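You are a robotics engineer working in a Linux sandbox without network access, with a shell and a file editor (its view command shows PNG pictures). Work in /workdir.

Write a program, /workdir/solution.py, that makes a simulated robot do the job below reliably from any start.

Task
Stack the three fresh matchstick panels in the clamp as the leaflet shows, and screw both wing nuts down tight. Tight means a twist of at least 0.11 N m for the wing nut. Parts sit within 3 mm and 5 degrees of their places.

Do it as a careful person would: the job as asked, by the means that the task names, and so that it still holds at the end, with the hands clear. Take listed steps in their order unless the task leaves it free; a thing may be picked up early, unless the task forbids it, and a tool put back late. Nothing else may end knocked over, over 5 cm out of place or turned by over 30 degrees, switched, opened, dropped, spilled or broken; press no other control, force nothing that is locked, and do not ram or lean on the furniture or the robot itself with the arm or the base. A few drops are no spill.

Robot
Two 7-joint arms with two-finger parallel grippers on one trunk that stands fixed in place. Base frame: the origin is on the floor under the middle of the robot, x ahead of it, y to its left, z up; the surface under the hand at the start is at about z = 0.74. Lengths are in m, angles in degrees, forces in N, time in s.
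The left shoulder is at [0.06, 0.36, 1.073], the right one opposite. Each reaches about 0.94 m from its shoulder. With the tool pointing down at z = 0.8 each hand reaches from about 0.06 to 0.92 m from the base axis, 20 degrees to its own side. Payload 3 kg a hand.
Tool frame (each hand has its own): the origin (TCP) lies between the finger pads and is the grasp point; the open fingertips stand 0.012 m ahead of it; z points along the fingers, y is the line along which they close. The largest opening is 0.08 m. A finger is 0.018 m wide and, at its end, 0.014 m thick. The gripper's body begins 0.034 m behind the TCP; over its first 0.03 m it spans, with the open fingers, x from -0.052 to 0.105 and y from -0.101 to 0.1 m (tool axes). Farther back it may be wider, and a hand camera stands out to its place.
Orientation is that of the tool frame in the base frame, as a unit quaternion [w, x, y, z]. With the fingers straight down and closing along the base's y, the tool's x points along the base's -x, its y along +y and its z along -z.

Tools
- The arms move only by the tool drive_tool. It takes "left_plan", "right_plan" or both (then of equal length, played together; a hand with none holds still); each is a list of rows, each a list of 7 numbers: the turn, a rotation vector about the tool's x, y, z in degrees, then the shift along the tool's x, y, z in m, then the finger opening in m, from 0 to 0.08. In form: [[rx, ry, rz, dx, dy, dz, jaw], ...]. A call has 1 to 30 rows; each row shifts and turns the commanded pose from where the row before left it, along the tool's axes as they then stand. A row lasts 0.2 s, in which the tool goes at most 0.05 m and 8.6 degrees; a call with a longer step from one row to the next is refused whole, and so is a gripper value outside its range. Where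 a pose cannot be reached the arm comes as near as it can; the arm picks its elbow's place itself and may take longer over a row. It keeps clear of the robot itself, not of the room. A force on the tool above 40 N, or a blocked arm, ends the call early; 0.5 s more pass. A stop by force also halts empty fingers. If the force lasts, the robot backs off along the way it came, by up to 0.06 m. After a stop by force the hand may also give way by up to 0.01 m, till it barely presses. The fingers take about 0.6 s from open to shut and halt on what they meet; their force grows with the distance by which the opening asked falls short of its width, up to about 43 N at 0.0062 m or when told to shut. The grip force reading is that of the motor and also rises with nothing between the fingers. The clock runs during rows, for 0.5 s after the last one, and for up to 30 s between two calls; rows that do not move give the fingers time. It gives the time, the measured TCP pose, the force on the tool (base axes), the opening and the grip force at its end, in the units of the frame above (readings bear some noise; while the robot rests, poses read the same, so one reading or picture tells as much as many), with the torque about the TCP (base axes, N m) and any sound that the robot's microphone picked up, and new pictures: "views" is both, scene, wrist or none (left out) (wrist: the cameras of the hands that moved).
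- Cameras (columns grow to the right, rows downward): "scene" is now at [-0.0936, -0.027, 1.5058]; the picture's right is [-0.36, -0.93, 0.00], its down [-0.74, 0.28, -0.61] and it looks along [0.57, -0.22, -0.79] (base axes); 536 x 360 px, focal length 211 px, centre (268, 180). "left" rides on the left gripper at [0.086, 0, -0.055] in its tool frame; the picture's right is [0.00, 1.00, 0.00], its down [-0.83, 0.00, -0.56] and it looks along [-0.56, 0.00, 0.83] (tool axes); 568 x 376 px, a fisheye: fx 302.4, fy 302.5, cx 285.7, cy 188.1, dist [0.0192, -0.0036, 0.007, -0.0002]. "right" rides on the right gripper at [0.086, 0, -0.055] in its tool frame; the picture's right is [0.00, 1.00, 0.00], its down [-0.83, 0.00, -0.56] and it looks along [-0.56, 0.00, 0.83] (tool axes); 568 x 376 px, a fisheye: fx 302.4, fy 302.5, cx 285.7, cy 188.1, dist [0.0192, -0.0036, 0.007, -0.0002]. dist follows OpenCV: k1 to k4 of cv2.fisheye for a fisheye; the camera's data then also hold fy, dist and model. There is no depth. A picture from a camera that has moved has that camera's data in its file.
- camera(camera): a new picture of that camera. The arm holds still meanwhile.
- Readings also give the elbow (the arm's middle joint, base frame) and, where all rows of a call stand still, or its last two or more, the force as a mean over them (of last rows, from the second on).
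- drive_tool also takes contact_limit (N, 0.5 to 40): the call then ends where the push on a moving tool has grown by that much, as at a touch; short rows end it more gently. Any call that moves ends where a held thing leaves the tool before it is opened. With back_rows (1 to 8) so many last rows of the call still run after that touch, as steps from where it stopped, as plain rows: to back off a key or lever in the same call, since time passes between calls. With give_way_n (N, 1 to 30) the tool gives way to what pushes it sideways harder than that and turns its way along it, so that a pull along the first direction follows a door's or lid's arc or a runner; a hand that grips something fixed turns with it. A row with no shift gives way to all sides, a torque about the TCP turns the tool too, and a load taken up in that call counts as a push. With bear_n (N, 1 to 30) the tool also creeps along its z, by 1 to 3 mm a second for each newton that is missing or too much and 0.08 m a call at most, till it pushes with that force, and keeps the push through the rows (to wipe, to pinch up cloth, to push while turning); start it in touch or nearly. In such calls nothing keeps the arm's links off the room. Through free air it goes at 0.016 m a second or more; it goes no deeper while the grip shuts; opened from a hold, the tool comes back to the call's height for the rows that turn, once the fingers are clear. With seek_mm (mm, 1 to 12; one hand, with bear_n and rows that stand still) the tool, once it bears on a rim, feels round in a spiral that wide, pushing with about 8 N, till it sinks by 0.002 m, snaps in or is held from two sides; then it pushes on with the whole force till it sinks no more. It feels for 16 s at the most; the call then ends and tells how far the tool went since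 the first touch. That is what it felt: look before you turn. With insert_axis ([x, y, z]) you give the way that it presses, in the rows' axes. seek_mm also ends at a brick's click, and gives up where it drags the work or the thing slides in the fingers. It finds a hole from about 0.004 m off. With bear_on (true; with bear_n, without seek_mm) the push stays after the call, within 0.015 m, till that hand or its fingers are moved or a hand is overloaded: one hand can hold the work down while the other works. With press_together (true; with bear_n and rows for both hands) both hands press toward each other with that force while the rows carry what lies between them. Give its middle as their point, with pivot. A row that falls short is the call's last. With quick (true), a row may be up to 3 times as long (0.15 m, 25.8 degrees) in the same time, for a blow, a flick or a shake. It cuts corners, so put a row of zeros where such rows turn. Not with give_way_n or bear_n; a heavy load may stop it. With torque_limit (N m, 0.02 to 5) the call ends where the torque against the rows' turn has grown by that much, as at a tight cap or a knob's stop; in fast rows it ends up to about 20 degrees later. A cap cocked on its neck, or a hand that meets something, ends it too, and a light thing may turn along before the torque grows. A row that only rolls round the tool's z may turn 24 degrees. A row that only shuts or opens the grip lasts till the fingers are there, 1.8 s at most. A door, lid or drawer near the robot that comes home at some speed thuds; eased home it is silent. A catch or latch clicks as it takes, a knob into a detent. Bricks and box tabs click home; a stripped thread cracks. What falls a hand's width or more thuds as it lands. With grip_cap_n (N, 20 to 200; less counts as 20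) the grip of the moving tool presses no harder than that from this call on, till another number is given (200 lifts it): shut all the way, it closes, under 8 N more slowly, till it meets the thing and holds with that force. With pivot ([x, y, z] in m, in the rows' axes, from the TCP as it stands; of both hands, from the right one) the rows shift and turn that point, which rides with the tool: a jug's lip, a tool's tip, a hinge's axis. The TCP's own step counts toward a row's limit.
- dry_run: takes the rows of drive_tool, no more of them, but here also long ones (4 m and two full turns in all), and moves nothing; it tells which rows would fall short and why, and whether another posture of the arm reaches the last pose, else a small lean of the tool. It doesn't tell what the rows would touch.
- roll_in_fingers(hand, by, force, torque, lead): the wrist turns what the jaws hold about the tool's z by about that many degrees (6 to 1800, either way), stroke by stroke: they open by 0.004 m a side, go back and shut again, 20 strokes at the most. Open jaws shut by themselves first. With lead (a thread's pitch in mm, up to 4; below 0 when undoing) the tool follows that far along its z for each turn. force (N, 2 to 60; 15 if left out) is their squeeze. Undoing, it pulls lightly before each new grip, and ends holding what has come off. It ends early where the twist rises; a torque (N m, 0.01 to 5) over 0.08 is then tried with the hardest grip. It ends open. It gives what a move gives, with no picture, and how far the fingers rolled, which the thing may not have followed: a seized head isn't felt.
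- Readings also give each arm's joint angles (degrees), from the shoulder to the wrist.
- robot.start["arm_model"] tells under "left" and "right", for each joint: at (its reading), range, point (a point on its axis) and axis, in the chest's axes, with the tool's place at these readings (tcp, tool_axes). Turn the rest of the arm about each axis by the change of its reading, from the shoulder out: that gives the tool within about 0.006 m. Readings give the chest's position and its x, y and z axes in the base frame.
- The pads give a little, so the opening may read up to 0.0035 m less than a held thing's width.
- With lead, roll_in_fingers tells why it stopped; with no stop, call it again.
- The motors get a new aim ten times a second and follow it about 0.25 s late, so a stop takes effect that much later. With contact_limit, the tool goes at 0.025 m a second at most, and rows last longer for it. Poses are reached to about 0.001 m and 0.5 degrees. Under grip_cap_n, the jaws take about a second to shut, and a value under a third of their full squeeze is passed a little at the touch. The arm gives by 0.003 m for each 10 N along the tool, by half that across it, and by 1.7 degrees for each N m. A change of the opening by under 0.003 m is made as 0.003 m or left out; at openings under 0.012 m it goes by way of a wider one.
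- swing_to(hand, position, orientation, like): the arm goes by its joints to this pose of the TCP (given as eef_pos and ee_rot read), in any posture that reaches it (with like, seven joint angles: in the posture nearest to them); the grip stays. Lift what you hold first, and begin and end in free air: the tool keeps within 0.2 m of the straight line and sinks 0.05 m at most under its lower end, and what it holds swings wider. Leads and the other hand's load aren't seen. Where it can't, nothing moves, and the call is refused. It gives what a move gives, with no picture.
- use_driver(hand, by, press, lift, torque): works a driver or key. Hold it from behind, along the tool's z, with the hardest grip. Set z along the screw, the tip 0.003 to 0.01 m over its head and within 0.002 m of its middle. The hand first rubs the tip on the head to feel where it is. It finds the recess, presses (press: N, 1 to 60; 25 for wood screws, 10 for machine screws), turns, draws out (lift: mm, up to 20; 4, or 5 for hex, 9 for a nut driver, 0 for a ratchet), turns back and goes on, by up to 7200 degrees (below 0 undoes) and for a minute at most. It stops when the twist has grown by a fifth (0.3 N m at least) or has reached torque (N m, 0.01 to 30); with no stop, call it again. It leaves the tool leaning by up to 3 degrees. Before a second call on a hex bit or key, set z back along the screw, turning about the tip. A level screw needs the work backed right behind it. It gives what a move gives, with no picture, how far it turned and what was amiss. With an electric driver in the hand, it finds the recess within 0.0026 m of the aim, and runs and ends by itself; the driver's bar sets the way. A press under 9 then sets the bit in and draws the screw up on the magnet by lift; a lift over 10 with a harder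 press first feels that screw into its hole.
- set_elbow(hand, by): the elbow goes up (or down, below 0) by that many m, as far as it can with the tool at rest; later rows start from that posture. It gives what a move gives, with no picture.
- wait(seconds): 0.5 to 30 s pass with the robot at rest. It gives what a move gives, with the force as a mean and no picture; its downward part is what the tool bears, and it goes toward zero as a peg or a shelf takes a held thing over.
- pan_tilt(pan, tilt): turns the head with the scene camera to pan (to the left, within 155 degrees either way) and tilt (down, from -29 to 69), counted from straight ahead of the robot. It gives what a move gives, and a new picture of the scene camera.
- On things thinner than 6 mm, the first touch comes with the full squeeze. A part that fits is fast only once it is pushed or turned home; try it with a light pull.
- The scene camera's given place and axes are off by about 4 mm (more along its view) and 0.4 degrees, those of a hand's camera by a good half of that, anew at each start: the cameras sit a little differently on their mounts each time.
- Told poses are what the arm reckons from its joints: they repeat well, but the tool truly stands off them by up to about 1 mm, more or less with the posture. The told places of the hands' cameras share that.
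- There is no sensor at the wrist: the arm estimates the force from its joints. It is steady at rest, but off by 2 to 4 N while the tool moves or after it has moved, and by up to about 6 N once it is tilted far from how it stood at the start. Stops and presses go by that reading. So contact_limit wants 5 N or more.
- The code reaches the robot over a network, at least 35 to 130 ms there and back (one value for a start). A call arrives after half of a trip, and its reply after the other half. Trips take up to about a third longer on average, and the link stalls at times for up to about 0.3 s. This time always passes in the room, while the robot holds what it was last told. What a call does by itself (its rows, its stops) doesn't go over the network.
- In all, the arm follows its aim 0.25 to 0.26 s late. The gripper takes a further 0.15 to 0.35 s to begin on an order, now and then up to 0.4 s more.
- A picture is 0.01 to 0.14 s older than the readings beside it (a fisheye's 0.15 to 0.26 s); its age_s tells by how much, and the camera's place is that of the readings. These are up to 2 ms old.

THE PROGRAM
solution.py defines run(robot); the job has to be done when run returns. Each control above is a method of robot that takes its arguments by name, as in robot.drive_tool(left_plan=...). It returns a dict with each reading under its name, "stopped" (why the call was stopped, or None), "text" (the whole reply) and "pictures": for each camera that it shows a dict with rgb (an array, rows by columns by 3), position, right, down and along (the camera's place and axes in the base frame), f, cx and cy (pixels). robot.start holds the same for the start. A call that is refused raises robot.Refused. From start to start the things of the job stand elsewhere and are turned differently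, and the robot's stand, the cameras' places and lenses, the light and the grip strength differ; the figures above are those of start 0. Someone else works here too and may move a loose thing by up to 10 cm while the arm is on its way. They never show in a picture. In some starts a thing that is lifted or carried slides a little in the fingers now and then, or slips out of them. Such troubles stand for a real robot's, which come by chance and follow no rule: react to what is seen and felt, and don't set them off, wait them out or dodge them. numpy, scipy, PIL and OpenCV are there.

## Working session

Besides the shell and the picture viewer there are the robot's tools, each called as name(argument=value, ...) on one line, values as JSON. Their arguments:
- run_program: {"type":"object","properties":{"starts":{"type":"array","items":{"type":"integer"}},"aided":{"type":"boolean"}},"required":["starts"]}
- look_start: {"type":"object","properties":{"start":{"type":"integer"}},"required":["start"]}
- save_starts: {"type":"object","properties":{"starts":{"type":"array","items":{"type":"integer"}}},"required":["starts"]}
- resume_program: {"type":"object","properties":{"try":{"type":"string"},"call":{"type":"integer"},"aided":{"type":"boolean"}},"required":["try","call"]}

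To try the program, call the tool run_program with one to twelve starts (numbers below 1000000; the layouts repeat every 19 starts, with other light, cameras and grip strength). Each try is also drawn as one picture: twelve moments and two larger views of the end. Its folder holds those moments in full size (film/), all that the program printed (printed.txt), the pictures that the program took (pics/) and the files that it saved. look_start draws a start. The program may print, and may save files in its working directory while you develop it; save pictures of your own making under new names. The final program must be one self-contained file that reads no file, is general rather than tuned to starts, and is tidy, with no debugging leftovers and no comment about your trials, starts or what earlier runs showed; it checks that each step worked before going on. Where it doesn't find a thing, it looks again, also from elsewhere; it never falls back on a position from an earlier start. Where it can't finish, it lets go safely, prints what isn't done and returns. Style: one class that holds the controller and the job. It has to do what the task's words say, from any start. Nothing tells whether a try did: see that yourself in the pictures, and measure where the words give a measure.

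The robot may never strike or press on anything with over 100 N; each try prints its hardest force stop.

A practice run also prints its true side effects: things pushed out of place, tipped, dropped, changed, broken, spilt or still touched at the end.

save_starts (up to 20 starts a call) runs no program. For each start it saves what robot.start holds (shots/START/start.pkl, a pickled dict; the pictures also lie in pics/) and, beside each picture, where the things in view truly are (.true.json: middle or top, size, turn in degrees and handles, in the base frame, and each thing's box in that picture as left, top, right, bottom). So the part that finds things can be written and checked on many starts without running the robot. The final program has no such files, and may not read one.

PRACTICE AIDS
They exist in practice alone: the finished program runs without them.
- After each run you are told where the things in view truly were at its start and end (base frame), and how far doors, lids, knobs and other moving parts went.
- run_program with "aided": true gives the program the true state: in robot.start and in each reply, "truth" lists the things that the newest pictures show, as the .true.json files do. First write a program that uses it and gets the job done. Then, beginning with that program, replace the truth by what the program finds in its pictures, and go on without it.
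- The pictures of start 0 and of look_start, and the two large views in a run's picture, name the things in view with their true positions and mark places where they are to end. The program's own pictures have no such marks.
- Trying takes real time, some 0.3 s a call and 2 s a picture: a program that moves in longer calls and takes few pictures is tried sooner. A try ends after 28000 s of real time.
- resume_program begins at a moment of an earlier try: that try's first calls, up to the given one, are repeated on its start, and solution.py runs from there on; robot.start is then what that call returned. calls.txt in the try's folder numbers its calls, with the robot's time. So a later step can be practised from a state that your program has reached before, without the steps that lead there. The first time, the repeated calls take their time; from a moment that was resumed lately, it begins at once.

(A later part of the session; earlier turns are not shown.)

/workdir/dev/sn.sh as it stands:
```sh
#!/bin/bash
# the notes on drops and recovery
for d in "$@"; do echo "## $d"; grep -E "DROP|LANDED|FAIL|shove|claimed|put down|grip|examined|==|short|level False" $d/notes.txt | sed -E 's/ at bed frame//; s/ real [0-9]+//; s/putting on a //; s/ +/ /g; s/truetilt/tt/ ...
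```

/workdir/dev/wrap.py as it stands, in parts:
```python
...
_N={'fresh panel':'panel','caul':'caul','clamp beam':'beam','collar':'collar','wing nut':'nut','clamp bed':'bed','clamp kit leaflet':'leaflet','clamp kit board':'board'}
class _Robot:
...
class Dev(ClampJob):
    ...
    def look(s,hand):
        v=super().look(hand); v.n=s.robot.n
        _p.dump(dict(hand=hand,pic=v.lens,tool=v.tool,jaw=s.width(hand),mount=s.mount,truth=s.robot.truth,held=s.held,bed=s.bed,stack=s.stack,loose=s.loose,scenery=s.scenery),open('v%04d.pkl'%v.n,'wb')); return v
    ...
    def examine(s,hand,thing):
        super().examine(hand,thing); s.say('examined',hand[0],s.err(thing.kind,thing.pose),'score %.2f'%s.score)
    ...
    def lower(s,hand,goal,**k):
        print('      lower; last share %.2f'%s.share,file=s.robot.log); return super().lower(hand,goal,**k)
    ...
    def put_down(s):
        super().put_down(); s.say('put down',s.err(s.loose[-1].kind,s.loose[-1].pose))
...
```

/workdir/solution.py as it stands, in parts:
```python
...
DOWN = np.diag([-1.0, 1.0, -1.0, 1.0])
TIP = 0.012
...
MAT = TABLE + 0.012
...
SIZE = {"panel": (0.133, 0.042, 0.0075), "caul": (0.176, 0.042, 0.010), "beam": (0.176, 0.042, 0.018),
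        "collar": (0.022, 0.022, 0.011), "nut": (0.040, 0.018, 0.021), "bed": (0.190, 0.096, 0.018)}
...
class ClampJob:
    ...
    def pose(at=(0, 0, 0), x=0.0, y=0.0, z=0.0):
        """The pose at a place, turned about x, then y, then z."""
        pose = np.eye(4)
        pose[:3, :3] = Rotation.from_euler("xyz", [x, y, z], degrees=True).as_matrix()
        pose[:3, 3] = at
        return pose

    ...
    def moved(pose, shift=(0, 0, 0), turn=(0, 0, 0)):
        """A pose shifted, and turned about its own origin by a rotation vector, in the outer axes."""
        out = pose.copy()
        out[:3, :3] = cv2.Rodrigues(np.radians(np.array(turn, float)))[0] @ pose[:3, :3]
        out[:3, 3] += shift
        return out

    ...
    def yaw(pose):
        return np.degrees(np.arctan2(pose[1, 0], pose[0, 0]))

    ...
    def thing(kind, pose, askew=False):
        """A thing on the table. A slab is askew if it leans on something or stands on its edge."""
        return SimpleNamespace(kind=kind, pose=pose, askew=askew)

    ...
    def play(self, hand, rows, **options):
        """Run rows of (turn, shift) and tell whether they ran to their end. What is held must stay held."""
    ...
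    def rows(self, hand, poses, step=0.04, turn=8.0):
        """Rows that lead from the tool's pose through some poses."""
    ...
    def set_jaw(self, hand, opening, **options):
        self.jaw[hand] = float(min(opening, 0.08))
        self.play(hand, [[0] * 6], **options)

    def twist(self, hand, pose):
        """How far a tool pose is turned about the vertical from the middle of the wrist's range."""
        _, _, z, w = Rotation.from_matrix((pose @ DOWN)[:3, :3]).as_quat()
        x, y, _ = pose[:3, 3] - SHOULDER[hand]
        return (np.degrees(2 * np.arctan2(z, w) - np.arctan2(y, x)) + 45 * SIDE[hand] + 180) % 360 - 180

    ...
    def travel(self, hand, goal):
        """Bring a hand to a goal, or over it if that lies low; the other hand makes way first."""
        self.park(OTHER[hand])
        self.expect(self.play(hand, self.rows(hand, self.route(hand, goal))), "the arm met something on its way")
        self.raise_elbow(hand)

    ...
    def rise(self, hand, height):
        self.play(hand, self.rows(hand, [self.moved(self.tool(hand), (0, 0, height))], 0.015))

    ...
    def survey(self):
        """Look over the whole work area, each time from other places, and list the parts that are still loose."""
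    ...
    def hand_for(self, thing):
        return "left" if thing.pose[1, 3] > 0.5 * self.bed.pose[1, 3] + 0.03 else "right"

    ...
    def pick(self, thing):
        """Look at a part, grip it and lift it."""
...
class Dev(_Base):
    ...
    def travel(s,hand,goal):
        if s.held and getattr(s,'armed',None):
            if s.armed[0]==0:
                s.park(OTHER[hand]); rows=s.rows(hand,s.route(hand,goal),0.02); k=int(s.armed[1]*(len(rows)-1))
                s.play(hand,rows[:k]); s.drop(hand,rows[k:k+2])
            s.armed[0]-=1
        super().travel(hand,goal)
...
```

```bash
cd /workdir/runs && ../dev/sn.sh 034_start2 | cut -c1-135| head -100; cat ../dev/h.py
```

```text
## 034_start2
[0] == panel t 0.0
[39] examined l panel (485 167 766) y-89.7 t0 err [ 1.2 1.7 -0.2] y0.3 tt 0 score 0.86
[40] grip l cost 2.0 w42 open64 pitch0 lean0 twist-21 z775.5
[51] DROP panel [-32.7 69. 125.9]
[80] LANDED panel ['[-34, 72, -6] t9 y-92.0 e4']
[84] examined r panel (663 -36 763) y-91.6 t7 err [-0.2 -3.7 -1.2] y0.4 tt 9 score 0.00
[85] grip r cost 4.6 w42 open64 pitch-2 lean10 twist17 z777.1
[96] put down panel (454 -110 756) y-89.8 t0 err [-0.2 -3.7 -0.2] y0.2 tt 0
[125] LANDED panel []
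[132] examined l panel (574 166 766) y-89.7 t0 err [-0.1 1.5 -0.2] y0.3 tt 0 score 0.76
[133] grip l cost 0.5 w42 open64 pitch0 lean0 twist-25 z775.5
[150] == caul t 353.5
[156] examined r caul (584 -310 767) y90.1 t0 err [0.2 0.4 0. ] y0.1 tt 0 score 0.84
[157] grip r cost 1.5 w42 open64 pitch0 lean0 twist41 z775.5
[168] DROP caul [ 23.5 73. 127. ]
[199] LANDED caul ['[47, 97, -2] t33 y-99.0 e1']
[203] examined r caul (685 -116 769) y-99.3 t30 err [-0.8 0.9 0.5] y-0.3 tt 33 score 0.19
[206] grip l cost 10.5 w42 open52 pitch0 lean10 twist-20 z772.1
[217] put down caul (513 270 757) y-0.2 t0 err [2.4 1.4 0. ] y-0.2 tt 0
[243] LANDED caul []
[247] examined r nut (707 -108 762) y90.3 t0 err [0.1 0.3 0.5] y0.3 tt 0 score 0.89
[248] grip r cost 1.1 w40 open62 pitch0 lean0 twist-66 z775.5
[259] put down nut (594 -309 762) y59.8 t0 err [0. 0.5 0.5] y0.8 tt 0
[265] examined l caul (512 271 757) y0.5 t0 err [0.6 2.1 0. ] y0.5 tt 0 score 0.78
[266] grip l cost 0.0 w42 open64 pitch0 lean0 twist-124 z765.5
[284] == panel t 654.7
[291] examined r panel (454 -107 756) y-90.4 t0 err [-0.2 -0.9 -0.2] y-0.4 tt 0 score 0.72
[292] grip r cost 3.0 w42 open64 pitch0 lean0 twist13 z765.5
[296] FAIL the panel has moved share 0.00
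[328] LANDED caul []
[335] examined l panel (664 166 766) y-89.7 t0 err [ 0.3 1.4 -0.2] y0.3 tt 0 score 0.91
[336] grip l cost 0.0 w42 open64 pitch0 lean0 twist-28 z775.5
[347] DROP panel [-28.3 14.4 126.3]
[376] LANDED panel ['[-6, -5, 38] t115 y-79.0 e20', '[-58, -122, -14] t0 y-90.0 e0']
[381] examined r panel (574 -57 793) y101.5 t5 err [-11.9 4.5 -14.6] y0.5 tt 115 score 0.00
[382] grip r cost 2.7 w42 open64 pitch0 lean5 twist28 z803.4
[388] FAIL the panel slipped in the fingers share 0.18
[395] put down panel (533 270 756) y-0.5 t0 err [ 4.4 -0.6 -17.2] y0.5 tt 90
[426] LANDED panel ['[3, -2, 4] t0 y-90.0 e135', '[-58, -122, -14] t0 y-90.0 e1']
[433] examined l panel (529 272 773) y179.7 t90 err [0. 1.1 0.4] y0.7 tt 90 score 0.50
[434] grip l cost 0.0 w8 open30 pitch0 lean0 twist56 z791.4
[445] put down panel (533 310 756) y-0.5 t0 err [-0.7 16.4 -0.2] y0.5 tt 180
[473] LANDED panel ['[3, -2, 4] t0 y-90.0 e136', '[-58, -122, -14] t0 y-90.0 e1']
[480] examined l panel (534 295 756) y179.3 t0 err [ 0.4 1.1 -0.2] y0.3 tt 180 score 0.75
[481] grip l cost 0.0 w42 open64 pitch0 lean0 twist-128 z765.5
[499] == caul t 1160.2
[505] examined r caul (494 -310 767) y90.0 t0 err [-0.1 0.3 0. ] y0.0 tt 0 score 0.73
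[506] grip r cost 0.0 w42 open64 pitch0 lean0 twist40 z775.5
[518] DROP caul [ 17.2 47.4 118.8]
[549] LANDED caul ['[16, 104, -13] t180 y-106.0 e0']
[553] examined r caul (692 -85 757) y74.6 t0 err [-0.8 0.9 0. ] y0.6 tt 180 score 0.67
[553] shove caul (692 -85 757) y74.6 t0 err [-0.8 0.9 0. ] y0.6 tt 180
[562] shoved [('left', array([710.8, -14.3, 765.5]))]
[589] LANDED caul ['[49, 95, -13] t180 y-105.0 e0']
[593] examined r caul (683 -119 757) y74.7 t0 err [-0.7 0.4 0. ] y-0.3 tt 180 score 0.67
[593] shove caul (683 -119 757) y74.7 t0 err [-0.7 0.4 0. ] y-0.3 tt 180
[599] shoved [('right', array([ 693.5, -169.1, 768.4]))]
[629] LANDED caul ['[41, 89, -13] t180 y-109.0 e0']
[633] examined r caul (678 -110 758) y71.3 t2 err [0.2 0.6 0.9] y0.3 tt 180 score 1.00
[633] shove caul (678 -110 758) y71.3 t2 err [0.2 0.6 0.9] y0.3 tt 180
[633] shoved []
[660] LANDED caul ['[41, 89, -13] t180 y-109.0 e1']
[664] examined r caul (678 -111 757) y71.2 t0 err [0.1 0.3 0. ] y0.2 tt 180 score 0.94
[664] shove caul (678 -111 757) y71.2 t0 err [0.1 0.3 0. ] y0.2 tt 180
[664] shoved []
[691] LANDED caul ['[41, 89, -13] t180 y-109.0 e1']
[695] examined r caul (678 -110 758) y71.2 t2 err [0.4 0.7 1.1] y0.2 tt 180 score 0.99
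[695] shove caul (678 -110 758) y71.2 t2 err [0.4 0.7 1.1] y0.2 tt 180
[695] shoved []
[723] LANDED caul ['[41, 89, -13] t180 y-109.0 e0']
[727] examined r caul (678 -111 757) y71.2 t0 err [0.1 0.4 0. ] y0.2 tt 180 score 0.99
[727] shove caul (678 -111 757) y71.2 t0 err [0.1 0.4 0. ] y0.2 tt 180
[727] shoved []
[754] LANDED caul ['[41, 89, -13] t180 y-109.0 e0']
[758] examined r caul (678 -110 758) y71.3 t3 err [0.2 0.8 1.1] y0.3 tt 180 score 1.00
[758] shove caul (678 -110 758) y71.3 t3 err [0.2 0.8 1.1] y0.3 tt 180
[758] shoved []
[785] LANDED caul ['[41, 89, -13] t180 y-109.0 e1']
[789] examined r caul (678 -111 757) y71.2 t0 err [-0.1 0.4 0. ] y0.2 tt 180 score 0.91
[789] shove caul (678 -111 757) y71.2 t0 err [-0.1 0.4 0. ] y0.2 tt 180
[789] shoved []
[817] LANDED caul ['[41, 89, -13] t180 y-109.0 e1']
[821] examined r caul (678 -110 757) y71.2 t0 err [0.2 0.6 0. ] y0.2 tt 180 score 0.96
[821] shove caul (678 -110 757) y71.2 t0 err [0.2 0.6 0. ] y0.2 tt 180
[821] shoved []
import sys,pickle,glob,time,numpy as np,cv2
from scipy.spatial.transform import Rotation as Rot
np.set_printoptions(suppress=True,linewidth=220,precision=2)
exec(compile(''.join(open(f).read() for f in sorted(glob.glob('/workdir/src/*.py'))),'main','exec'))
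HANDS=tuple(SIDE)
NAMES={'fresh panel':'panel','caul':'caul','clamp beam':'beam','collar':'collar','wing nut':'nut','clamp bed':'bed','clamp kit leaflet':'leaflet','clamp kit board':'board'}
def blank(): return ClampJob(SimpleNamespace(start={}))
def tool(pos,q):
    T=np.eye(4); T[:3,:3]=Rot.from_quat([q[1],q[2],q[3],q[0]]).as_matrix(); T[:3,3]=pos; return T
def loadset(s):
    d=pickle.load(open(f'/workdir/data/{s}.pkl','rb')); j=blank(); V=[]; T={}
    for v in d['views']:
        w=j.make_view(v['hand'],v['pic'],tool(v['pos'],v['rot']),v['jaw']); w.tag=v['tag']; V.append(w)
        for t in v['truth']: T[(t['name'],round(t['centre'][0],2),round(t['centre'][1],2))]=t
    for t in d['start']['truth']: T[(t['name'],round(t['centre'][0],2),round(t['centre'][1],2))]=t
    things=[]
    for t in T.values():
        k=NAMES.get(t['name'])
        if k:
            c=np.array(t['centre'],float)
            if k=='bed': c[2]=BED
            if k=='panel': c[2]=RISER+0.00375
            if k in('collar','nut') and t['tilt'] in(0,180): c[2]=t['foot_top_z'][0]+SIZE[k][2]/2
            things.append((k,j.pose(c,z=t['yaw']),t))
    return j,V,things
def loadview(run,n,j=None):
    """view n of a dev run, with the job's state at that moment"""
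    d=pickle.load(open(glob.glob(f'/workdir/runs/{run}*')[0]+'/v%04d.pkl'%n,'rb')); j=j or blank()
    for k in('mount','held','bed','stack','loose','scenery'): setattr(j,k,d[k])
    if j.scenery: j.board=j.scenery[1].pose; j.leaflet=j.scenery[2]
    v=j.make_view(d['hand'],d['pic'],d['tool'],d['jaw']); v.truth=d['truth']; return j,v
def overlay(j,m,pose,sc=3,crop=True,pad=20):
    v=m.view; im=np.clip(v.image*110,0,255).astype(np.uint8)[:,:,::-1]
    px=j.project(v,j.apply(pose,m.points))
    lo=np.maximum(px.min(0)-pad,0).astype(int); hi=(px.max(0)+pad).astype(int)
    if not crop: lo=np.array([0,0]); hi=np.array([568,376])
    im=im[lo[1]:hi[1],lo[0]:hi[0]]
    if sc>20: sc=sc/max(im.shape[:2])
    im=cv2.resize(im,None,fx=sc,fy=sc,interpolation=cv2.INTER_CUBIC)
    for p,f,w,o in zip(px,m.found,m.weight,m.outline):
        a=tuple(np.round((p-lo+.5)*sc-.5).astype(int)); b=tuple(np.round((f-lo+.5)*sc-.5).astype(int))
        if w>0.1: cv2.line(im,a,b,(0,0,255),1)
        cv2.circle(im,a,1,((0,255,0) if o else (255,255,0)) if w>0.25 else (255,0,255),-1)
    return im
def sheet(ims,cols,out):
    h=max(i.shape[0] for i in ims); w=max(i.shape[1] for i in ims); o=np.zeros((h*((len(ims)+cols-1)//cols),w*cols,3),np.uint8)
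    for k,i in enumerate(ims): o[k//cols*h:k//cols*h+i.shape[0],k%cols*w:k%cols*w+i.shape[1]]=i
    cv2.imwrite(out,o)
```

```bash
cd /workdir/runs && grep -H -E "slipped|left the tool|can't be made out|has moved|isn't where" 0[1-3]*/notes.txt | cut -c1-120 | head -40; echo; grep -h -E "left the tool" 0[1-3]*/log.txt | cut -c1-260 | head -20
```

```text
027_start0/notes.txt:[241] FAIL the collar isn't where it was share 0.00
027_start1/notes.txt:[111] FAIL the panel isn't where it was share 0.34
027_start4/notes.txt:[562] FAIL the nut isn't where it was share 0.04
033_start10/notes.txt:[378] FAIL the nut isn't where it was share 0.04
033_start14/notes.txt:[45] FAIL the nut isn't where it was share 0.00
034_start0/notes.txt:[474] FAIL the collar isn't where it was share 0.21
034_start2/notes.txt:[296] FAIL the panel has moved share 0.00
034_start2/notes.txt:[388] FAIL the panel slipped in the fingers share 0.18
034_start5/notes.txt:[265] FAIL the caul isn't where it was share 0.01
034_start8/notes.txt:[226] FAIL the panel isn't where it was share 0.27

50 r 7 {'contact_limit': 8} [0.4553, -0.1389, 0.771] F [0.1, 1.8, 1.4] T [-0.19, -0.08, -0.18] w 0.0311 j [  6  29  29 -15] 122.8 stopped in row 7 (right hand): the held thing left the tool; the commanded pose is now the measured one 
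71 r 10 {} [0.4093, -0.1942, 0.8619] F [-1.3, -0.4, -1.5] T [0.02, -0.38, 0.01] w 0.0 j [  1  -2  24 -68] 156.8 stopped in row 6 (right hand): the held thing left the tool; the commanded pose is now the measured one 
130 l 12 {} [0.4731, 0.1758, 0.799] F [-1.5, 2.7, -0.3] T [-0.39, -0.06, -0.15] w 0.0 j [  7  18  15 -56] 273.1 stopped in row 1 (left hand): the held thing left the tool; the commanded pose is now the measured one 
52 r 13 {'contact_limit': 8} [0.4548, -0.0295, 0.7707] F [2.7, 0.2, -2.0] T [0.1, -0.28, 0.35] w 0.032 j [ 22  34  27 -21] 125.4 stopped in row 13 (right hand): the held thing left the tool; the commanded pose is now the measured one 
272 r 12 {} [0.5871, -0.1739, 0.8957] F [0.5, -2.0, -1.4] T [0.23, 0.06, 0.13] w 0.0103 j [-122  -21  142 -108] 484.5 stopped in row 5 (right hand): the held thing left the tool; the commanded pose is now the measured one 
303 r 1 {'grip_cap_n': 20} [0.6568, -0.1288, 0.7837] F [-1.8, -1.0, 1.7] T [0.02, -0.11, 0.22] w 0.0187 j [  18   38    2 -143] 559.7 stopped in row 1 (right hand): the held thing left the tool; the commanded pose is now the measured one 
121 r 12 {} [0.5709, -0.2846, 0.8983] F [0.0, 0.3, -0.6] T [0.17, 0.28, -0.12] w 0.0 j [-28  13  36 -72] 248.8 stopped in row 4 (right hand): the held thing left the tool; the commanded pose is now the measured one 
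177 l 10 {} [0.5158, -0.0083, 0.8671] F [1.3, 2.3, 0.0] T [-0.24, 0.2, 0.07] w 0.0 j [ -2  31  42 -31] 366.4 stopped in row 9 (left hand): the held thing left the tool; the commanded pose is now the measured one 
309 r 2 {} [0.438, -0.2141, 0.7872] F [-0.1, -1.3, -0.6] T [0.18, 0.32, -0.05] w 0.0 j [-8 18 23 47] 616.0 stopped in row 2 (right hand): the held thing left the tool; the commanded pose is now the measured one 
50 r 13 {'contact_limit': 8} [0.4551, -0.1401, 0.7726] F [-0.2, 2.2, -0.8] T [-0.27, -0.22, -0.14] w 0.0143 j [  5  29  30 -16] 126.0 stopped in row 13 (right hand): the held thing left the tool; the commanded pose is now the measured one 
52 r 30 {} [0.3932, -0.0292, 0.7974] F [0.4, -1.9, -1.7] T [0.2, -0.11, 0.08] w 0.014 j [ 9 24 31 50] 120.2 stopped in row 3 (right hand): the held thing left the tool; the commanded pose is now the measured one 
146 r 11 {} [0.5003, -0.2646, 0.82] F [-3.3, -2.4, 1.0] T [0.24, -0.25, 0.21] w 0.0275 j [-18  16  27 -64] 276.9 stopped in row 4 (right hand): the held thing left the tool; the commanded pose is now the measured one 
```

```bash
cd /workdir/runs && ../dev/sn.sh 034_start5 | cut -c1-125| head -60;  ../dev/sn.sh 034_start8 | cut -c1-125| grep -v "LANDED beam" | head -90
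```

```text
## 034_start5
[0] == panel t 0.0
[38] examined l panel (384 165 766) y-90.0 t0 err [-0.1 -0.5 -0.2] y0.0 tt 0 score 0.92
[39] grip l cost 0.5 w42 open64 pitch0 lean0 twist-15 z775.5
[49] DROP panel [-34.1 41.1 126.4]
[76] LANDED panel ['[-35, 98, -14] t0 y-103.0 e1']
[83] examined l panel (564 164 766) y-89.9 t0 err [ 0.2 -0.7 -0.2] y0.1 tt 0 score 0.84
[84] grip l cost 0.5 w42 open64 pitch0 lean0 twist-24 z775.5
[103] == caul t 243.9
[109] examined r caul (484 -310 767) y90.0 t0 err [0.3 0.4 0. ] y-0.0 tt 0 score 0.90
[112] grip l cost 0.8 w42 open64 pitch0 lean0 twist12 z775.5
[124] DROP caul [-14.7 59.7 118.6]
[152] LANDED caul ['[-67, 170, -25] t0 y-87.0 e50']
[156] examined r caul (648 -29 788) y86.6 t56 err [-10.5 -24.4 43. ] y-6.4 tt 0 score 0.23
[157] grip r cost 8.3 w42 open64 pitch-16 lean34 twist34 z800.5
[162] FAIL the fingers missed the caul share 0.18
[191] LANDED caul []
[198] examined l caul (658 -6 745) y92.6 t0 err [-0.2 -0.6 0. ] y-0.4 tt 0 score 0.68
[198] shove caul (658 -6 745) y92.6 t0 err [-0.2 -0.6 0. ] y-0.4 tt 0
[198] shoved [('left', array([653.7, -75.1, 882.2]))]
[224] LANDED caul []
[231] examined l caul (658 -6 745) y92.5 t0 err [-0.3 -1.3 0. ] y-0.5 tt 0 score 0.67
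[231] shove caul (658 -6 745) y92.5 t0 err [-0.3 -1.3 0. ] y-0.5 tt 0
[231] shoved [('left', array([654.1, -75.2, 882.7]))]
[257] LANDED caul ['[-67, 170, -25] t0 y-87.0 e379']
[265] FAIL the caul isn't where it was share 0.01
[289] LANDED caul []
[296] examined l caul (658 -6 745) y92.6 t0 err [-0.2 -0.7 0. ] y-0.4 tt 0 score 0.67
[296] shove caul (658 -6 745) y92.6 t0 err [-0.2 -0.7 0. ] y-0.4 tt 0
[296] shoved [('left', array([652.4, -74.9, 882.1]))]
[322] LANDED caul []
[329] examined l caul (658 -6 745) y92.5 t0 err [-0.5 -1.1 0. ] y-0.5 tt 0 score 0.66
[329] shove caul (658 -6 745) y92.5 t0 err [-0.5 -1.1 0. ] y-0.5 tt 0
[329] shoved [('left', array([652.8, -75. , 881.9]))]
[356] LANDED caul []
[363] examined l caul (657 -6 745) y92.4 t0 err [-0.6 -0.9 0. ] y-0.6 tt 0 score 0.48
[363] shove caul (657 -6 745) y92.4 t0 err [-0.6 -0.9 0. ] y-0.6 tt 0
[363] shoved [('left', array([653.1, -74.6, 881.9]))]
[389] LANDED caul []
[396] examined l caul (657 -6 745) y92.6 t0 err [-0.5 -0.9 0. ] y-0.4 tt 0 score 0.68
[396] shove caul (657 -6 745) y92.6 t0 err [-0.5 -0.9 0. ] y-0.4 tt 0
[396] shoved [('left', array([653.5, -74.3, 881.8]))]
[422] LANDED caul []
[429] examined l caul (658 -6 745) y92.6 t0 err [-0.3 -0.6 0. ] y-0.4 tt 0 score 0.68
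[429] shove caul (658 -6 745) y92.6 t0 err [-0.3 -0.6 0. ] y-0.4 tt 0
[429] shoved [('left', array([653.3, -74.9, 882.7]))]
## 034_start8
[0] == panel t 0.0
[39] examined l panel (564 165 766) y-89.8 t0 err [-0.3 0.2 -0.2] y0.2 tt 0 score 0.82
[40] grip l cost 0.5 w42 open64 pitch0 lean0 twist-24 z775.5
[50] DROP panel [-32. -27.5 124.9]
[77] LANDED panel []
[84] examined l panel (474 165 766) y-89.7 t0 err [-0.1 0.3 -0.2] y0.3 tt 0 score 0.93
[85] grip l cost 0.5 w42 open64 pitch0 lean0 twist-20 z775.5
[103] == caul t 240.9
[109] examined r caul (485 -309 767) y90.0 t0 err [0.6 1. 0. ] y-0.0 tt 0 score 0.77
[110] grip r cost 0.0 w42 open64 pitch0 lean0 twist40 z775.5
[123] DROP caul [-0.4 -0.4 95.9]
[154] LANDED caul ['[0, 1, 12] t0 y-90.0 e1']
[154] claimed caul (488 -70 783) y90.0 t0 err [-0.7 0.5 0.6] y0.0 tt 0
[159] examined r panel (344 -6 756) y46.2 t0 err [-0.9 0.6 -0.2] y0.2 tt 180 score 0.84
[160] grip r cost 2.3 w42 open64 pitch0 lean0 twist-51 z765.5
[172] put down panel (533 270 756) y0.0 t0 err [ 0.1 -0.5 -0.2] y0.0 tt 180
[178] examined l panel (533 271 756) y-0.1 t0 err [-0.2 0.4 -0.2] y-0.1 tt 180 score 0.68
[179] grip l cost 0.0 w42 open64 pitch0 lean0 twist56 z765.5
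[192] DROP panel [-27.6 -70.2 117.6]
[221] LANDED panel ['[-25, -83, -3] t36 y93.0 e2']
[226] FAIL the panel isn't where it was share 0.27
[254] LANDED panel ['[-25, -83, -3] t36 y93.0 e1']
[259] examined r panel (406 -45 769) y93.4 t36 err [-0.9 0.3 1.8] y0.4 tt 36 score 0.56
[260] grip r cost 7.6 w8 open30 pitch0 lean20 twist9 z780.5
[270] sink short 6.0 at 790.8
[272] put down panel (533 290 756) y-0.0 t0 err [-1.9 14.5 -0.2] y-1.0 tt 180
[301] LANDED panel []
[308] examined l panel (535 276 756) y-179.5 t0 err [ 0.1 -0. -0.2] y-0.5 tt 180 score 0.61
[309] grip l cost 2.0 w42 open64 pitch0 lean0 twist-125 z765.5
[330] == caul t 747.2
[336] examined r caul (394 -309 767) y90.1 t0 err [0.1 0.7 0. ] y0.1 tt 0 score 0.75
[337] grip r cost 0.0 w42 open64 pitch0 lean0 twist38 z775.5
[349] DROP caul [ 26.6 71.8 119. ]
[380] LANDED caul ['[27, 76, -9] t12 y-91.0 e1']
[384] examined r caul (565 -97 762) y-91.2 t11 err [0.5 0.9 1.4] y-0.2 tt 12 score 0.58
[387] grip l cost 3.4 w42 open64 pitch-0 lean11 twist-5 z776.2
[399] put down caul (484 -310 767) y-90.9 t0 err [-0.9 1.8 0. ] y0.1 tt 0
[424] LANDED caul []
[429] examined r caul (485 -311 767) y89.2 t0 err [-0.1 1.1 0. ] y0.2 tt 0 score 0.88
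[430] grip r cost 0.0 w42 open64 pitch0 lean0 twist39 z775.5
[452] == panel t 1010.9
[458] examined l panel (383 165 766) y-90.1 t0 err [-0.7 -0.3 -0.2] y-0.1 tt 0 score 0.72
[459] grip l cost 0.0 w42 open64 pitch0 lean0 twist-16 z775.5
[473] DROP panel [ 0.1 -0.3 103.3]
[502] LANDED panel ['[0, 0, 39] t0 y-90.0 e2']
[502] claimed panel (489 -70 809) y-90.0 t0 err [ 0.3 -0.5 -0.2] y-0.0 tt 0
[507] examined r beam (574 -309 761) y90.1 t0 err [0.1 0.8 0. ] y0.1 tt 0 score 1.00
[508] grip r cost 0.0 w42 open64 pitch0 lean0 twist41 z765.5
[518] DROP beam [ 27.3 -42.7 131.2]
[548] FAIL no beam was found share 0.29
[575] FAIL no beam was found share 0.57
[603] FAIL no beam was found share 0.23
[631] FAIL no beam was found share 0.17
[658] FAIL no beam was found share 0.43
[686] FAIL no beam was found share 0.23
[714] FAIL no beam was found share 0.15
[741] FAIL no beam was found share 0.58
```

```bash
cd /workdir/runs && for f in $(grep -l "left the tool" 0[1-3]*/log.txt); do echo "## $f"; grep -B7 "left the tool" $f | grep -E ">>|left the tool| lower" | cut -c1-150; done; grep -H Setback 03[1-3]*/printed.txt | cut -c1-120
```

```text
## 027_start1/log.txt
      lower; last share 0.84
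      lower; last share 0.84
50 r 7 {'contact_limit': 8} [0.4553, -0.1389, 0.771] F [0.1, 1.8, 1.4] T [-0.19, -0.08, -0.18] w 0.0311 j [  6  29  29 -15] 122.8 stopped in row 7 (ri
## 031_start5/log.txt
      lower; last share 0.95
71 r 10 {} [0.4093, -0.1942, 0.8619] F [-1.3, -0.4, -1.5] T [0.02, -0.38, 0.01] w 0.0 j [  1  -2  24 -68] 156.8 stopped in row 6 (right hand): the hel
      lower; last share 0.94
130 l 12 {} [0.4731, 0.1758, 0.799] F [-1.5, 2.7, -0.3] T [-0.39, -0.06, -0.15] w 0.0 j [  7  18  15 -56] 273.1 stopped in row 1 (left hand): the held
## 031_start6/log.txt
      lower; last share 0.78
      lower; last share 0.78
52 r 13 {'contact_limit': 8} [0.4548, -0.0295, 0.7707] F [2.7, 0.2, -2.0] T [0.1, -0.28, 0.35] w 0.032 j [ 22  34  27 -21] 125.4 stopped in row 13 (ri
## 032_start12/log.txt
   >>  held [2.4 0.2 0.5] [ 0 -5 -6] 0.83 e[ 1.4  0.6 -2. ] held [-1.5 -0.3  3.7] [ 0 -2 -1] 0.86 e[-0.6  0.3  0.4] bed [0.2 0.5 0. ] -0.01 0.78
272 r 12 {} [0.5871, -0.1739, 0.8957] F [0.5, -2.0, -1.4] T [0.23, 0.06, 0.13] w 0.0103 j [-122  -21  142 -108] 484.5 stopped in row 5 (right hand): t
   >> grip r cost 7.6 w40 open62 pitch15 lean15 twist118 z778.9
      lower; last share 0.92
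303 r 1 {'grip_cap_n': 20} [0.6568, -0.1288, 0.7837] F [-1.8, -1.0, 1.7] T [0.02, -0.11, 0.22] w 0.0187 j [  18   38    2 -143] 559.7 stopped in row 1
## 032_start13/log.txt
      lower; last share 0.95
121 r 12 {} [0.5709, -0.2846, 0.8983] F [0.0, 0.3, -0.6] T [0.17, 0.28, -0.12] w 0.0 j [-28  13  36 -72] 248.8 stopped in row 4 (right hand): the held
      lower; last share 0.89
177 l 10 {} [0.5158, -0.0083, 0.8671] F [1.3, 2.3, 0.0] T [-0.24, 0.2, 0.07] w 0.0 j [ -2  31  42 -31] 366.4 stopped in row 9 (left hand): the held th
   >> grip r cost 0.0 w18 open40 pitch0 lean0 twist-70 z766.5
      lower; last share 0.90
309 r 2 {} [0.438, -0.2141, 0.7872] F [-0.1, -1.3, -0.6] T [0.18, 0.32, -0.05] w 0.0 j [-8 18 23 47] 616.0 stopped in row 2 (right hand): the held thi
## 033_start1/log.txt
      lower; last share 0.83
      lower; last share 0.83
50 r 13 {'contact_limit': 8} [0.4551, -0.1401, 0.7726] F [-0.2, 2.2, -0.8] T [-0.27, -0.22, -0.14] w 0.0143 j [  5  29  30 -16] 126.0 stopped in row 1
## 033_start6/log.txt
      lower; last share 0.77
52 r 30 {} [0.3932, -0.0292, 0.7974] F [0.4, -1.9, -1.7] T [0.2, -0.11, 0.08] w 0.014 j [ 9 24 31 50] 120.2 stopped in row 3 (right hand): the held th
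## 033_start7/log.txt
      lower; last share 0.95
146 r 11 {} [0.5003, -0.2646, 0.82] F [-3.3, -2.4, 1.0] T [0.24, -0.25, 0.21] w 0.0275 j [-18  16  27 -64] 276.9 stopped in row 4 (right hand): the he
031_start5/printed.txt:Setback: the caul slipped out of the fingers.
031_start5/printed.txt:Setback: the panel slipped out of the fingers.
031_start6/printed.txt:Setback: the nut doesn't come to lie well.
031_start9/printed.txt:Setback: there is no room to grip the nut.
032_start12/printed.txt:Setback: the nut slipped out of the fingers.
032_start12/printed.txt:Setback: the fingers missed the nut.
032_start13/printed.txt:Setback: the caul slipped out of the fingers.
032_start13/printed.txt:Setback: the panel slipped out of the fingers.
032_start13/printed.txt:Setback: the nut slipped out of the fingers.
033_start0/printed.txt:Setback: dropped on purpose.
033_start1/printed.txt:Setback: the nut slipped out of the fingers.
033_start10/printed.txt:Setback: dropped on purpose.
033_start10/printed.txt:Setback: dropped on purpose.
033_start10/printed.txt:Setback: the fingers missed the nut.
033_start10/printed.txt:Setback: the nut isn't where it was.
033_start11/printed.txt:Setback: dropped on purpose.
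033_start14/printed.txt:Setback: the nut isn't where it was.
033_start2/printed.txt:Setback: dropped on purpose.
033_start3/printed.txt:Setback: the panel sits badly in the fingers.
033_start4/printed.txt:Setback: dropped on purpose.
033_start6/printed.txt:Setback: the nut slipped out of the fingers.
033_start7/printed.txt:Setback: the arm met something on its way.
033_start7/printed.txt:Setback: the caul slipped out of the fingers.
033_start8/printed.txt:Setback: dropped on purpose.
033_start9/printed.txt:Setback: dropped on purpose.
```

```bash
cd /workdir/runs && grep -H " held " 03[1-3]*/notes.txt | python3 -c "
import sys,re
for l in sys.stdin:
    m=re.findall(r'held \[([^\]]*)\] \[([^\]]*)\]',l)
    a=[([float(x) for x in p.split()],[float(x) for x in r.split()]) for p,r in m]
    if any(max(map(abs,p))>2.5 or max(map(abs,r))>4 for p,r in a): print(l.split('/')[0],l.split(':')[1][:6],a)
"; ls 033_start3; cat 033_start3/printed.txt
```

```text
031_start18 [276]  [([-2.1, 1.4, -0.3], [0.0, -6.0, 0.0]), ([0.3, -0.7, -0.7], [0.0, 5.0, -1.0])]
031_start2 [268]  [([0.5, -0.2, -0.1], [0.0, 0.0, -8.0]), ([0.0, -0.4, 0.3], [0.0, 0.0, 0.0])]
031_start2 [367]  [([0.7, 1.2, -0.3], [0.0, -1.0, 7.0]), ([-0.2, -0.4, -0.1], [0.0, -1.0, 1.0])]
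031_start6 [326]  [([-0.7, 0.2, 0.5], [0.0, -5.0, 0.0]), ([0.1, 0.1, 0.2], [0.0, 0.0, 2.0])]
031_start6 [533]  [([0.2, 0.1, -0.3], [0.0, 0.0, -9.0]), ([0.1, 0.2, -0.1], [0.0, 0.0, 0.0])]
031_start7 [49]   [([-0.2, -0.4, -1.9], [0.0, -1.0, 0.0]), ([-0.5, 0.4, 2.9], [0.0, 2.0, 0.0])]
031_start7 [229]  [([-3.2, -0.1, -0.6], [0.0, 0.0, 0.0]), ([0.5, 0.1, -0.0], [0.0, 0.0, 0.0])]
031_start7 [254]  [([-0.3, 0.4, 0.0], [0.0, -9.0, -1.0]), ([-0.6, -0.1, 0.2], [0.0, 3.0, 2.0])]
031_start7 [341]  [([-1.1, 0.4, 0.1], [1.0, -5.0, 0.0]), ([0.2, 0.4, -0.1], [0.0, -1.0, 1.0])]
032_start11 [385]  [([-0.2, 0.4, 0.1], [0.0, 0.0, -8.0]), ([0.0, 0.1, 0.3], [0.0, 0.0, 0.0])]
032_start12 [163]  [([-0.5, 0.7, -0.7], [0.0, 0.0, 0.0]), ([-0.5, 0.0, 3.3], [0.0, 4.0, 0.0])]
032_start12 [216]  [([-1.8, 0.3, 1.0], [-10.0, 2.0, 32.0]), ([0.9, -0.5, -0.2], [0.0, 0.0, 0.0])]
032_start12 [271]  [([2.4, 0.2, 0.5], [0.0, -5.0, -6.0]), ([-1.5, -0.3, 3.7], [0.0, -2.0, -1.0])]
032_start12 [440]  [([-0.1, -0.1, -0.0], [-1.0, 0.0, -5.0]), ([-0.2, 0.1, 0.2], [0.0, 0.0, 0.0])]
032_start13 [241]  [([-0.3, 1.2, -1.3], [0.0, 0.0, 0.0]), ([0.5, -0.7, 5.6], [0.0, 4.0, 0.0])]
032_start13 [288]  [([-1.1, 1.2, 3.5], [-6.0, -1.0, -21.0]), ([1.3, 0.1, -1.2], [-1.0, 0.0, -7.0])]
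032_start13 [346]  [([-0.4, 0.5, 0.4], [0.0, -5.0, 0.0]), ([-0.4, 0.3, 0.4], [0.0, 0.0, 1.0])]
032_start13 [451]  [([-0.3, 0.6, -0.0], [0.0, -1.0, -8.0]), ([-0.6, 0.2, 0.1], [0.0, 1.0, 0.0])]
032_start14 [342]  [([-1.3, 0.5, -0.1], [-1.0, -5.0, 0.0]), ([-0.2, -0.7, 0.3], [0.0, 4.0, -1.0])]
032_start14 [433]  [([-0.8, -0.0, 0.1], [0.0, 0.0, 9.0]), ([-0.2, 0.1, 0.2], [0.0, 0.0, 0.0])]
032_start15 [81]   [([0.2, 0.5, -2.0], [0.0, -7.0, 0.0]), ([-0.1, -0.2, 0.0], [0.0, 0.0, 0.0])]
032_start15 [273]  [([0.4, 0.5, 0.7], [3.0, -1.0, -9.0]), ([-0.3, 0.1, 0.1], [1.0, 0.0, 1.0])]
032_start16 [81]   [([-0.2, -0.1, -2.0], [0.0, -7.0, 0.0]), ([0.4, 0.1, -0.2], [0.0, 0.0, 0.0])]
032_start16 [349]  [([-0.4, 0.6, -0.8], [1.0, 0.0, -8.0]), ([0.7, -0.2, 0.1], [0.0, 0.0, 0.0])]
032_start17 [279]  [([-0.6, 0.5, 0.3], [0.0, -5.0, 0.0]), ([0.5, 0.3, 0.0], [0.0, 5.0, 1.0])]
032_start17 [369]  [([-0.0, 0.5, -0.0], [1.0, -1.0, 0.0]), ([0.6, 0.5, 0.4], [0.0, -5.0, -1.0])]
032_start8 [269]  [([-0.4, 0.3, -1.0], [0.0, -1.0, -8.0]), ([1.2, 0.2, -0.0], [0.0, 0.0, 0.0])]
032_start8 [360]  [([-0.6, 0.8, -0.2], [0.0, -1.0, 8.0]), ([0.6, -0.3, -0.0], [0.0, 0.0, -1.0])]
033_start0 [72]   [([-0.4, -1.7, -3.1], [1.0, -4.0, 1.0]), ([0.0, 1.4, 2.7], [-1.0, 2.0, 0.0])]
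033_start7 [118]  [([-0.2, -0.4, 2.9], [0.0, -1.0, 0.0]), ([-0.7, -0.0, 0.5], [-1.0, 0.0, 0.0])]
calls.txt
film
film.png
log.txt
notes.txt
pics
printed.txt
solution.py
state0000.pkl
state0052.pkl
v0004.pkl
v0006.pkl
v0010.pkl
v0012.pkl
v0014.pkl
v0016.pkl
v0018.pkl
v0020.pkl
v0022.pkl
v0028.pkl
v0031.pkl
v0033.pkl
v0038.pkl
v0040.pkl
v0044.pkl
v0056.pkl
v0058.pkl
v0063.pkl
v0068.pkl
v0070.pkl
v0080.pkl
v0082.pkl
v0087.pkl
v0089.pkl
v0091.pkl
v0093.pkl
v0095.pkl
v0097.pkl
v0099.pkl
v0101.pkl
v0103.pkl
v0105.pkl
v0107.pkl
Setback: the panel sits badly in the fingers.
Traceback (most recent call last):
  File "solution.py", line 1404, in run
    try: j.run()
         ~~~~~^^
  File "solution.py", line 1264, in run
    self.insist(self.advance)
    ~~~~~~~~~~~^^^^^^^^^^^^^^
  File "solution.py", line 1351, in insist
    return super().insist(step,*a)
           ~~~~~~~~~~~~~~^^^^^^^^^
  File "solution.py", line 1254, in insist
    self.survey()
    ~~~~~~~~~~~^^
  File "solution.py", line 1398, in survey
    if s.dropped in SLABS: raise RuntimeError('enough')
       ^^^^^^^^^
AttributeError: 'Dev' object has no attribute 'dropped'

calls 107 pics 33 real 256
```

```bash
cd /workdir && cat dev/mk.sh dev/mki.sh; cat > dev/e30.py <<'EOF'

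def run(robot):
    j=Dev(_Robot(robot)); j.survey()
    def tr(kind,at):
        T=[t for t in j.robot.truth if _N.get(t['name'])==kind]
        t=min(T,key=lambda t:np.linalg.norm(np.array(t['centre'][:2])-at[:2])); return np.round(np.array(t['centre'])*1e3,1),t['yaw'],t['tilt']
    def drag(thing,hand,force,shift,turn,opening):
        top=thing.pose[2,3]+SIZE[thing.kind][2]/2
        tools=[j.pose((*thing.pose[:2,3],top+TIP),z=j.yaw(thing.pose)+s)@DOWN for s in(90,270)]
        tool=min(tools,key=lambda t:abs(j.twist(hand,t)))
        j.set_jaw(hand,opening); j.travel(hand,tool); j.look(hand); print('before',thing.kind,tr(thing.kind,thing.pose[:3,3]))
        j.lower(hand,j.moved(tool,(0,0,0.001)))
        j.play(hand,[[0]*6]*4,bear_n=force); a=j.tool(hand); print(' touch',a[:3,3]*1e3,'want',tool[2,3],j.state[hand+'_wrist_force'])
        ok=j.play(hand,j.rows(hand,[j.moved(a,shift,(0,0,turn))],0.006,3),bear_n=force); b=j.tool(hand)
        print(' ran',ok,j.state['stopped'],(b-a)[:3,3]*1e3,j.yaw(b)-j.yaw(a),j.state[hand+'_wrist_force'])
        j.rise(hand,0.06); j.look(hand); thing.pose=j.moved(thing.pose,shift,(0,0,turn)); print(' after',tr(thing.kind,thing.pose[:3,3]),'want',thing.pose[:3,3]*1e3,j.yaw(thing.pose))
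        j.examine(hand,thing)
    for kind in('panel','caul','beam'):
        t=[t for t in j.loose if t.kind==kind][-1]
        if kind!='beam':
            j.pick(t); sc=j.scenery; fs=j.free_spots
            j.free_spots=lambda h:(x for x in fs(h) if x[1].pose[2,3]<MAT+0.007)
            j.put_down(); j.free_spots=fs; t=j.loose[-1]
        hand=j.hand_for(t); j.examine(hand,t)
        d=t.pose[:3,0]*0.0+j.board[:3,0]*np.sign((t.pose-j.bed.pose)[:3,3]@j.board[:3,0])
        drag(t,hand,6,d*0.03,0,0.06); drag(t,hand,6,-d*0.01,12,0.06); drag(t,hand,10,-d*0.02,-12,0.07)
EOF
cat src/*.py dev/wrap.py dev/e30.py > solution.py
```

```text
#!/bin/bash
cd /workdir; cat src/*.py dev/wrap.py > solution.py; python3 -m py_compile solution.py && echo built
#!/bin/bash
cd /workdir; cat src/*.py dev/wrap.py dev/inj.py > solution.py; python3 -m py_compile solution.py && echo built; echo 0 > dev/inject.n
```

run_program(starts=[8], aided=true)

```text
start 8: the program ran to its end; ended at 340 s after 199 calls; force stops 1, the hardest at 40 N; side effects: none; picture: runs/035_start8/film.png
truly, at the start (base frame, m): fresh panel middle [0.564, 0.165, 0.766], turned -90.0 degrees; caul middle [0.484, -0.31, 0.767], turned -90.0 degrees; fresh panel middle [0.474, 0.165, 0.766], turned -90.0 degrees; caul middle [0.394, -0.31, 0.767], turned -90.0 degrees; fresh panel middle [0.384, 0.165, 0.766], turned -90.0 degrees; clamp beam middle [0.574, -0.31, 0.761], turned -90.0 degrees; collar middle [0.328, -0.12, 0.757], turned 154.0 degrees; collar middle [0.613, 0.015, 0.757], turned -95.0 degrees; wing nut middle [0.387, -0.035, 0.762], turned 132.0 degrees; wing nut middle [0.435, 0.059, 0.762], turned 121.0 degrees; clamp kit leaflet middle [0.779, -0.101, 0.873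], turned -84.0 degrees; clamp bed middle [0.489, -0.07, 0.803], turned -90.0 degrees; clamp kit board middle [0.474, -0.07, 0.751], turned -90.0 degrees
truly, at the end (base frame, m): fresh panel middle [0.564, 0.165, 0.766], turned -90.0 degrees; caul middle [0.484, -0.31, 0.767], turned -90.0 degrees; fresh panel middle [0.474, 0.165, 0.766], turned -90.0 degrees; caul middle [0.415, -0.452, 0.757], turned 175.0 degrees; fresh panel middle [0.395, 0.296, 0.756], turned -4.0 degrees; clamp beam middle [0.575, -0.315, 0.761], turned -97.0 degrees; collar middle [0.328, -0.12, 0.757], turned 154.0 degrees; collar middle [0.613, 0.015, 0.757], turned -95.0 degrees; wing nut middle [0.387, -0.035, 0.762], turned 132.0 degrees; wing nut middle [0.435, 0.059, 0.762], turned 121.0 degrees; stain bottle middle [0.464, -0.632, 0.778], turned -90.0 degrees; beech block middle [0.584, -0.645, 0.754], turned -90.0 degrees; burnisher middle [0.389, -0.632, 0.779], turned -90.0 degrees; clamp bed middle [0.489, -0.07, 0.803], turned -90.0 degrees; clamp kit leaflet middle [0.779, -0.101, 0.873], turned -84.0 degrees; clamp kit board middle [0.474, -0.07, 0.751], turned -90.0 degrees
29.7  0.1] -0.08132575637019102 [0.3, -3.3, 5.9]
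 after (array([394., 315., 756.]), 0.0, 0) want [392.7 320.2 755.8] 0.36153697948211216
before panel (array([394., 315., 756.]), 0.0, 0)
 touch [393.1 315.1 771.4] want 0.7715000000000001 [0.1, -0.1, 5.2]
 ran False stopped in row 5 (left hand): the force on the tool passed its limit at 40 N (the readings are from after the stop); the commanded pose is now the measured one [ 0.1 -7.9  0.2] 9.815215368629921 [0.8, -0.1, 0.4]
 after (array([394., 311., 756.]), 5.0, 0) want [393.1 305.2 755.8] 12.258965406317243
before panel (array([394., 311., 756.]), 5.0, 0)
 touch [393.6 310.1 771.5] want 0.7715000000000001 [-1.2, 0.3, 10.2]
 ran True None [ -0.3 -19.2  -0.2] -11.914946815310188 [0.3, 4.3, 9.1]
 after (array([395., 296., 756.]), -4.0, 0) want [393.7 290.2 755.8] -7.078699730969685
before caul (array([ 414., -450.,  757.]), -180.0, 0)
 touch [ 414.6 -449.4  774.5] want 0.774 [0.1, 0.8, 4.9]
 ran True None [ -0.1 -29.9  -0.1] -4.863473421323761e-06 [1.3, -0.2, 6.6]
 after (array([ 414., -480.,  757.]), -180.0, 0) want [ 414.  -479.8  757. ] 0.42452928460643385
before caul (array([ 414., -480.,  757.]), -180.0, 0)
 touch [ 414.1 -480.1  774.3] want 0.774 [-0.5, 0.1, 6.5]
 ran True None [-0.5 10.2  0.1] 12.014055106634672 [1.5, -0.3, 4.1]
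 after (array([ 414., -472.,  757.]), -173.0, 0) want [ 414.  -469.4  757. ] 12.524435644139636
before caul (array([ 414., -472.,  757.]), -173.0, 0)
 touch [ 414.5 -470.7  774.3] want 0.774 [-0.1, 1.2, 10.3]
 ran True None [-0.2 19.6  0.2] -12.07640997286643 [0.5, -1.4, 6.8]
 after (array([ 415., -452.,  757.]), 175.0, 0) want [ 413.9 -450.8  757. ] -5.090853506568947
before beam (array([ 574., -310.,  761.]), -90.0, 0)
 touch [ 574.5 -309.2  782.5] want 0.782 [-1.2, 0.1, 6.7]
 ran True None [ -0.1 -28.5  -0.2] -0.34377398952887006 [2.4, 3.6, 5.6]
 after (array([ 574., -338.,  761.]), -90.0, 0) want [ 574.1 -338.7  761. ] 89.97962790339236
before beam (array([ 574., -338.,  761.]), -90.0, 0)
 touch [ 574.8 -337.4  782.5] want 0.782 [-0.2, 0.0, 4.8]
 ran True None [ 1.2  9.4 -0.1] 11.705654694367382 [0.1, -0.7, 5.8]
 after (array([ 574., -333.,  761.]), -85.0, 0) want [ 574.1 -327.5  761. ] 101.65184456874056
before beam (array([ 574., -333.,  761.]), -85.0, 0)
 touch [ 574.7 -331.6  782.3] want 0.782 [-3.2, 0.9, 9.4]
 ran True None [ 1.1 18.6  0. ] 347.84630234622153 [0.6, -3.1, 9.7]
 after (array([ 575., -315.,  761.]), -97.0, 0) want [ 574.3 -312.3  761. ] 83.08244804384167
```

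```bash
cd /workdir/runs/035_start8 && head -8 printed.txt | cut -c1-220; grep -n -B6 -A3 "passed its limit" log.txt | cut -c1-260
```

```text
before panel (array([393., 291., 756.]), 0.0, 0)
 touch [392.4 290.8 771.3] want 0.7715000000000001 [0.4, 0.6, 3.2]
 ran True None [-0.1 29.7  0.1] -0.08132575637019102 [0.3, -3.3, 5.9]
 after (array([394., 315., 756.]), 0.0, 0) want [392.7 320.2 755.8] 0.36153697948211216
before panel (array([394., 315., 756.]), 0.0, 0)
 touch [393.1 315.1 771.4] want 0.7715000000000001 [0.1, -0.1, 5.2]
 ran False stopped in row 5 (left hand): the force on the tool passed its limit at 40 N (the readings are from after the stop); the commanded pose is now the measured one [ 0.1 -7.9  0.2] 9.815215368629921 [0.8, -0.1, 0.
 after (array([394., 311., 756.]), 5.0, 0) want [393.1 305.2 755.8] 12.258965406317243
111-69 l 1 {} [0.3865, 0.2499, 0.8899] F [0.6, 0.4, -0.6] T [-0.13, 0.11, 0.02] w 0.0598 j [ 27 -14 -10  22] 146.1  
112-70 l 16 {} [0.3933, 0.3152, 0.8333] F [0.7, -0.6, -0.4] T [0.12, 0.15, 0.11] w 0.0598 j [ 29  -2 -22 -80] 149.8  
113-71 camera 22
114-      lower; last share 0.35
115-72 l 18 {'contact_limit': 8} [0.3933, 0.315, 0.7724] F [0.6, 1.2, 1.1] T [-0.08, 0.05, 0.07] w 0.0598 j [  18   14   -4 -101] 154.1  
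116-73 l 4 {'bear_n': 6} [0.3931, 0.3151, 0.7714] F [0.1, -0.1, 5.2] T [0.08, 0.13, 0.03] w 0.0598 j [  18   14   -4 -101] 155.4  
117:74 l 5 {'bear_n': 6} [0.3932, 0.3072, 0.7716] F [0.8, -0.1, 0.4] T [0.13, 0.22, 0.05] w 0.0598 j [ 22  14  -6 -92] 157.1 stopped in row 5 (left hand): the force on the tool passed its limit at 40 N (the readings are from after the stop); the commanded pose
118-75 l 4 {} [0.3931, 0.3072, 0.8309] F [1.2, -0.4, -1.2] T [0.01, 0.2, 0.12] w 0.0598 j [ 37  -1 -28 -69] 158.5  
119-76 camera 23
120-77 l 1 {} [0.3931, 0.3072, 0.8309] F [0.8, -0.6, -1.3] T [0.02, 0.13, 0.11] w 0.0799 j [ 37  -1 -28 -69] 159.5  
```

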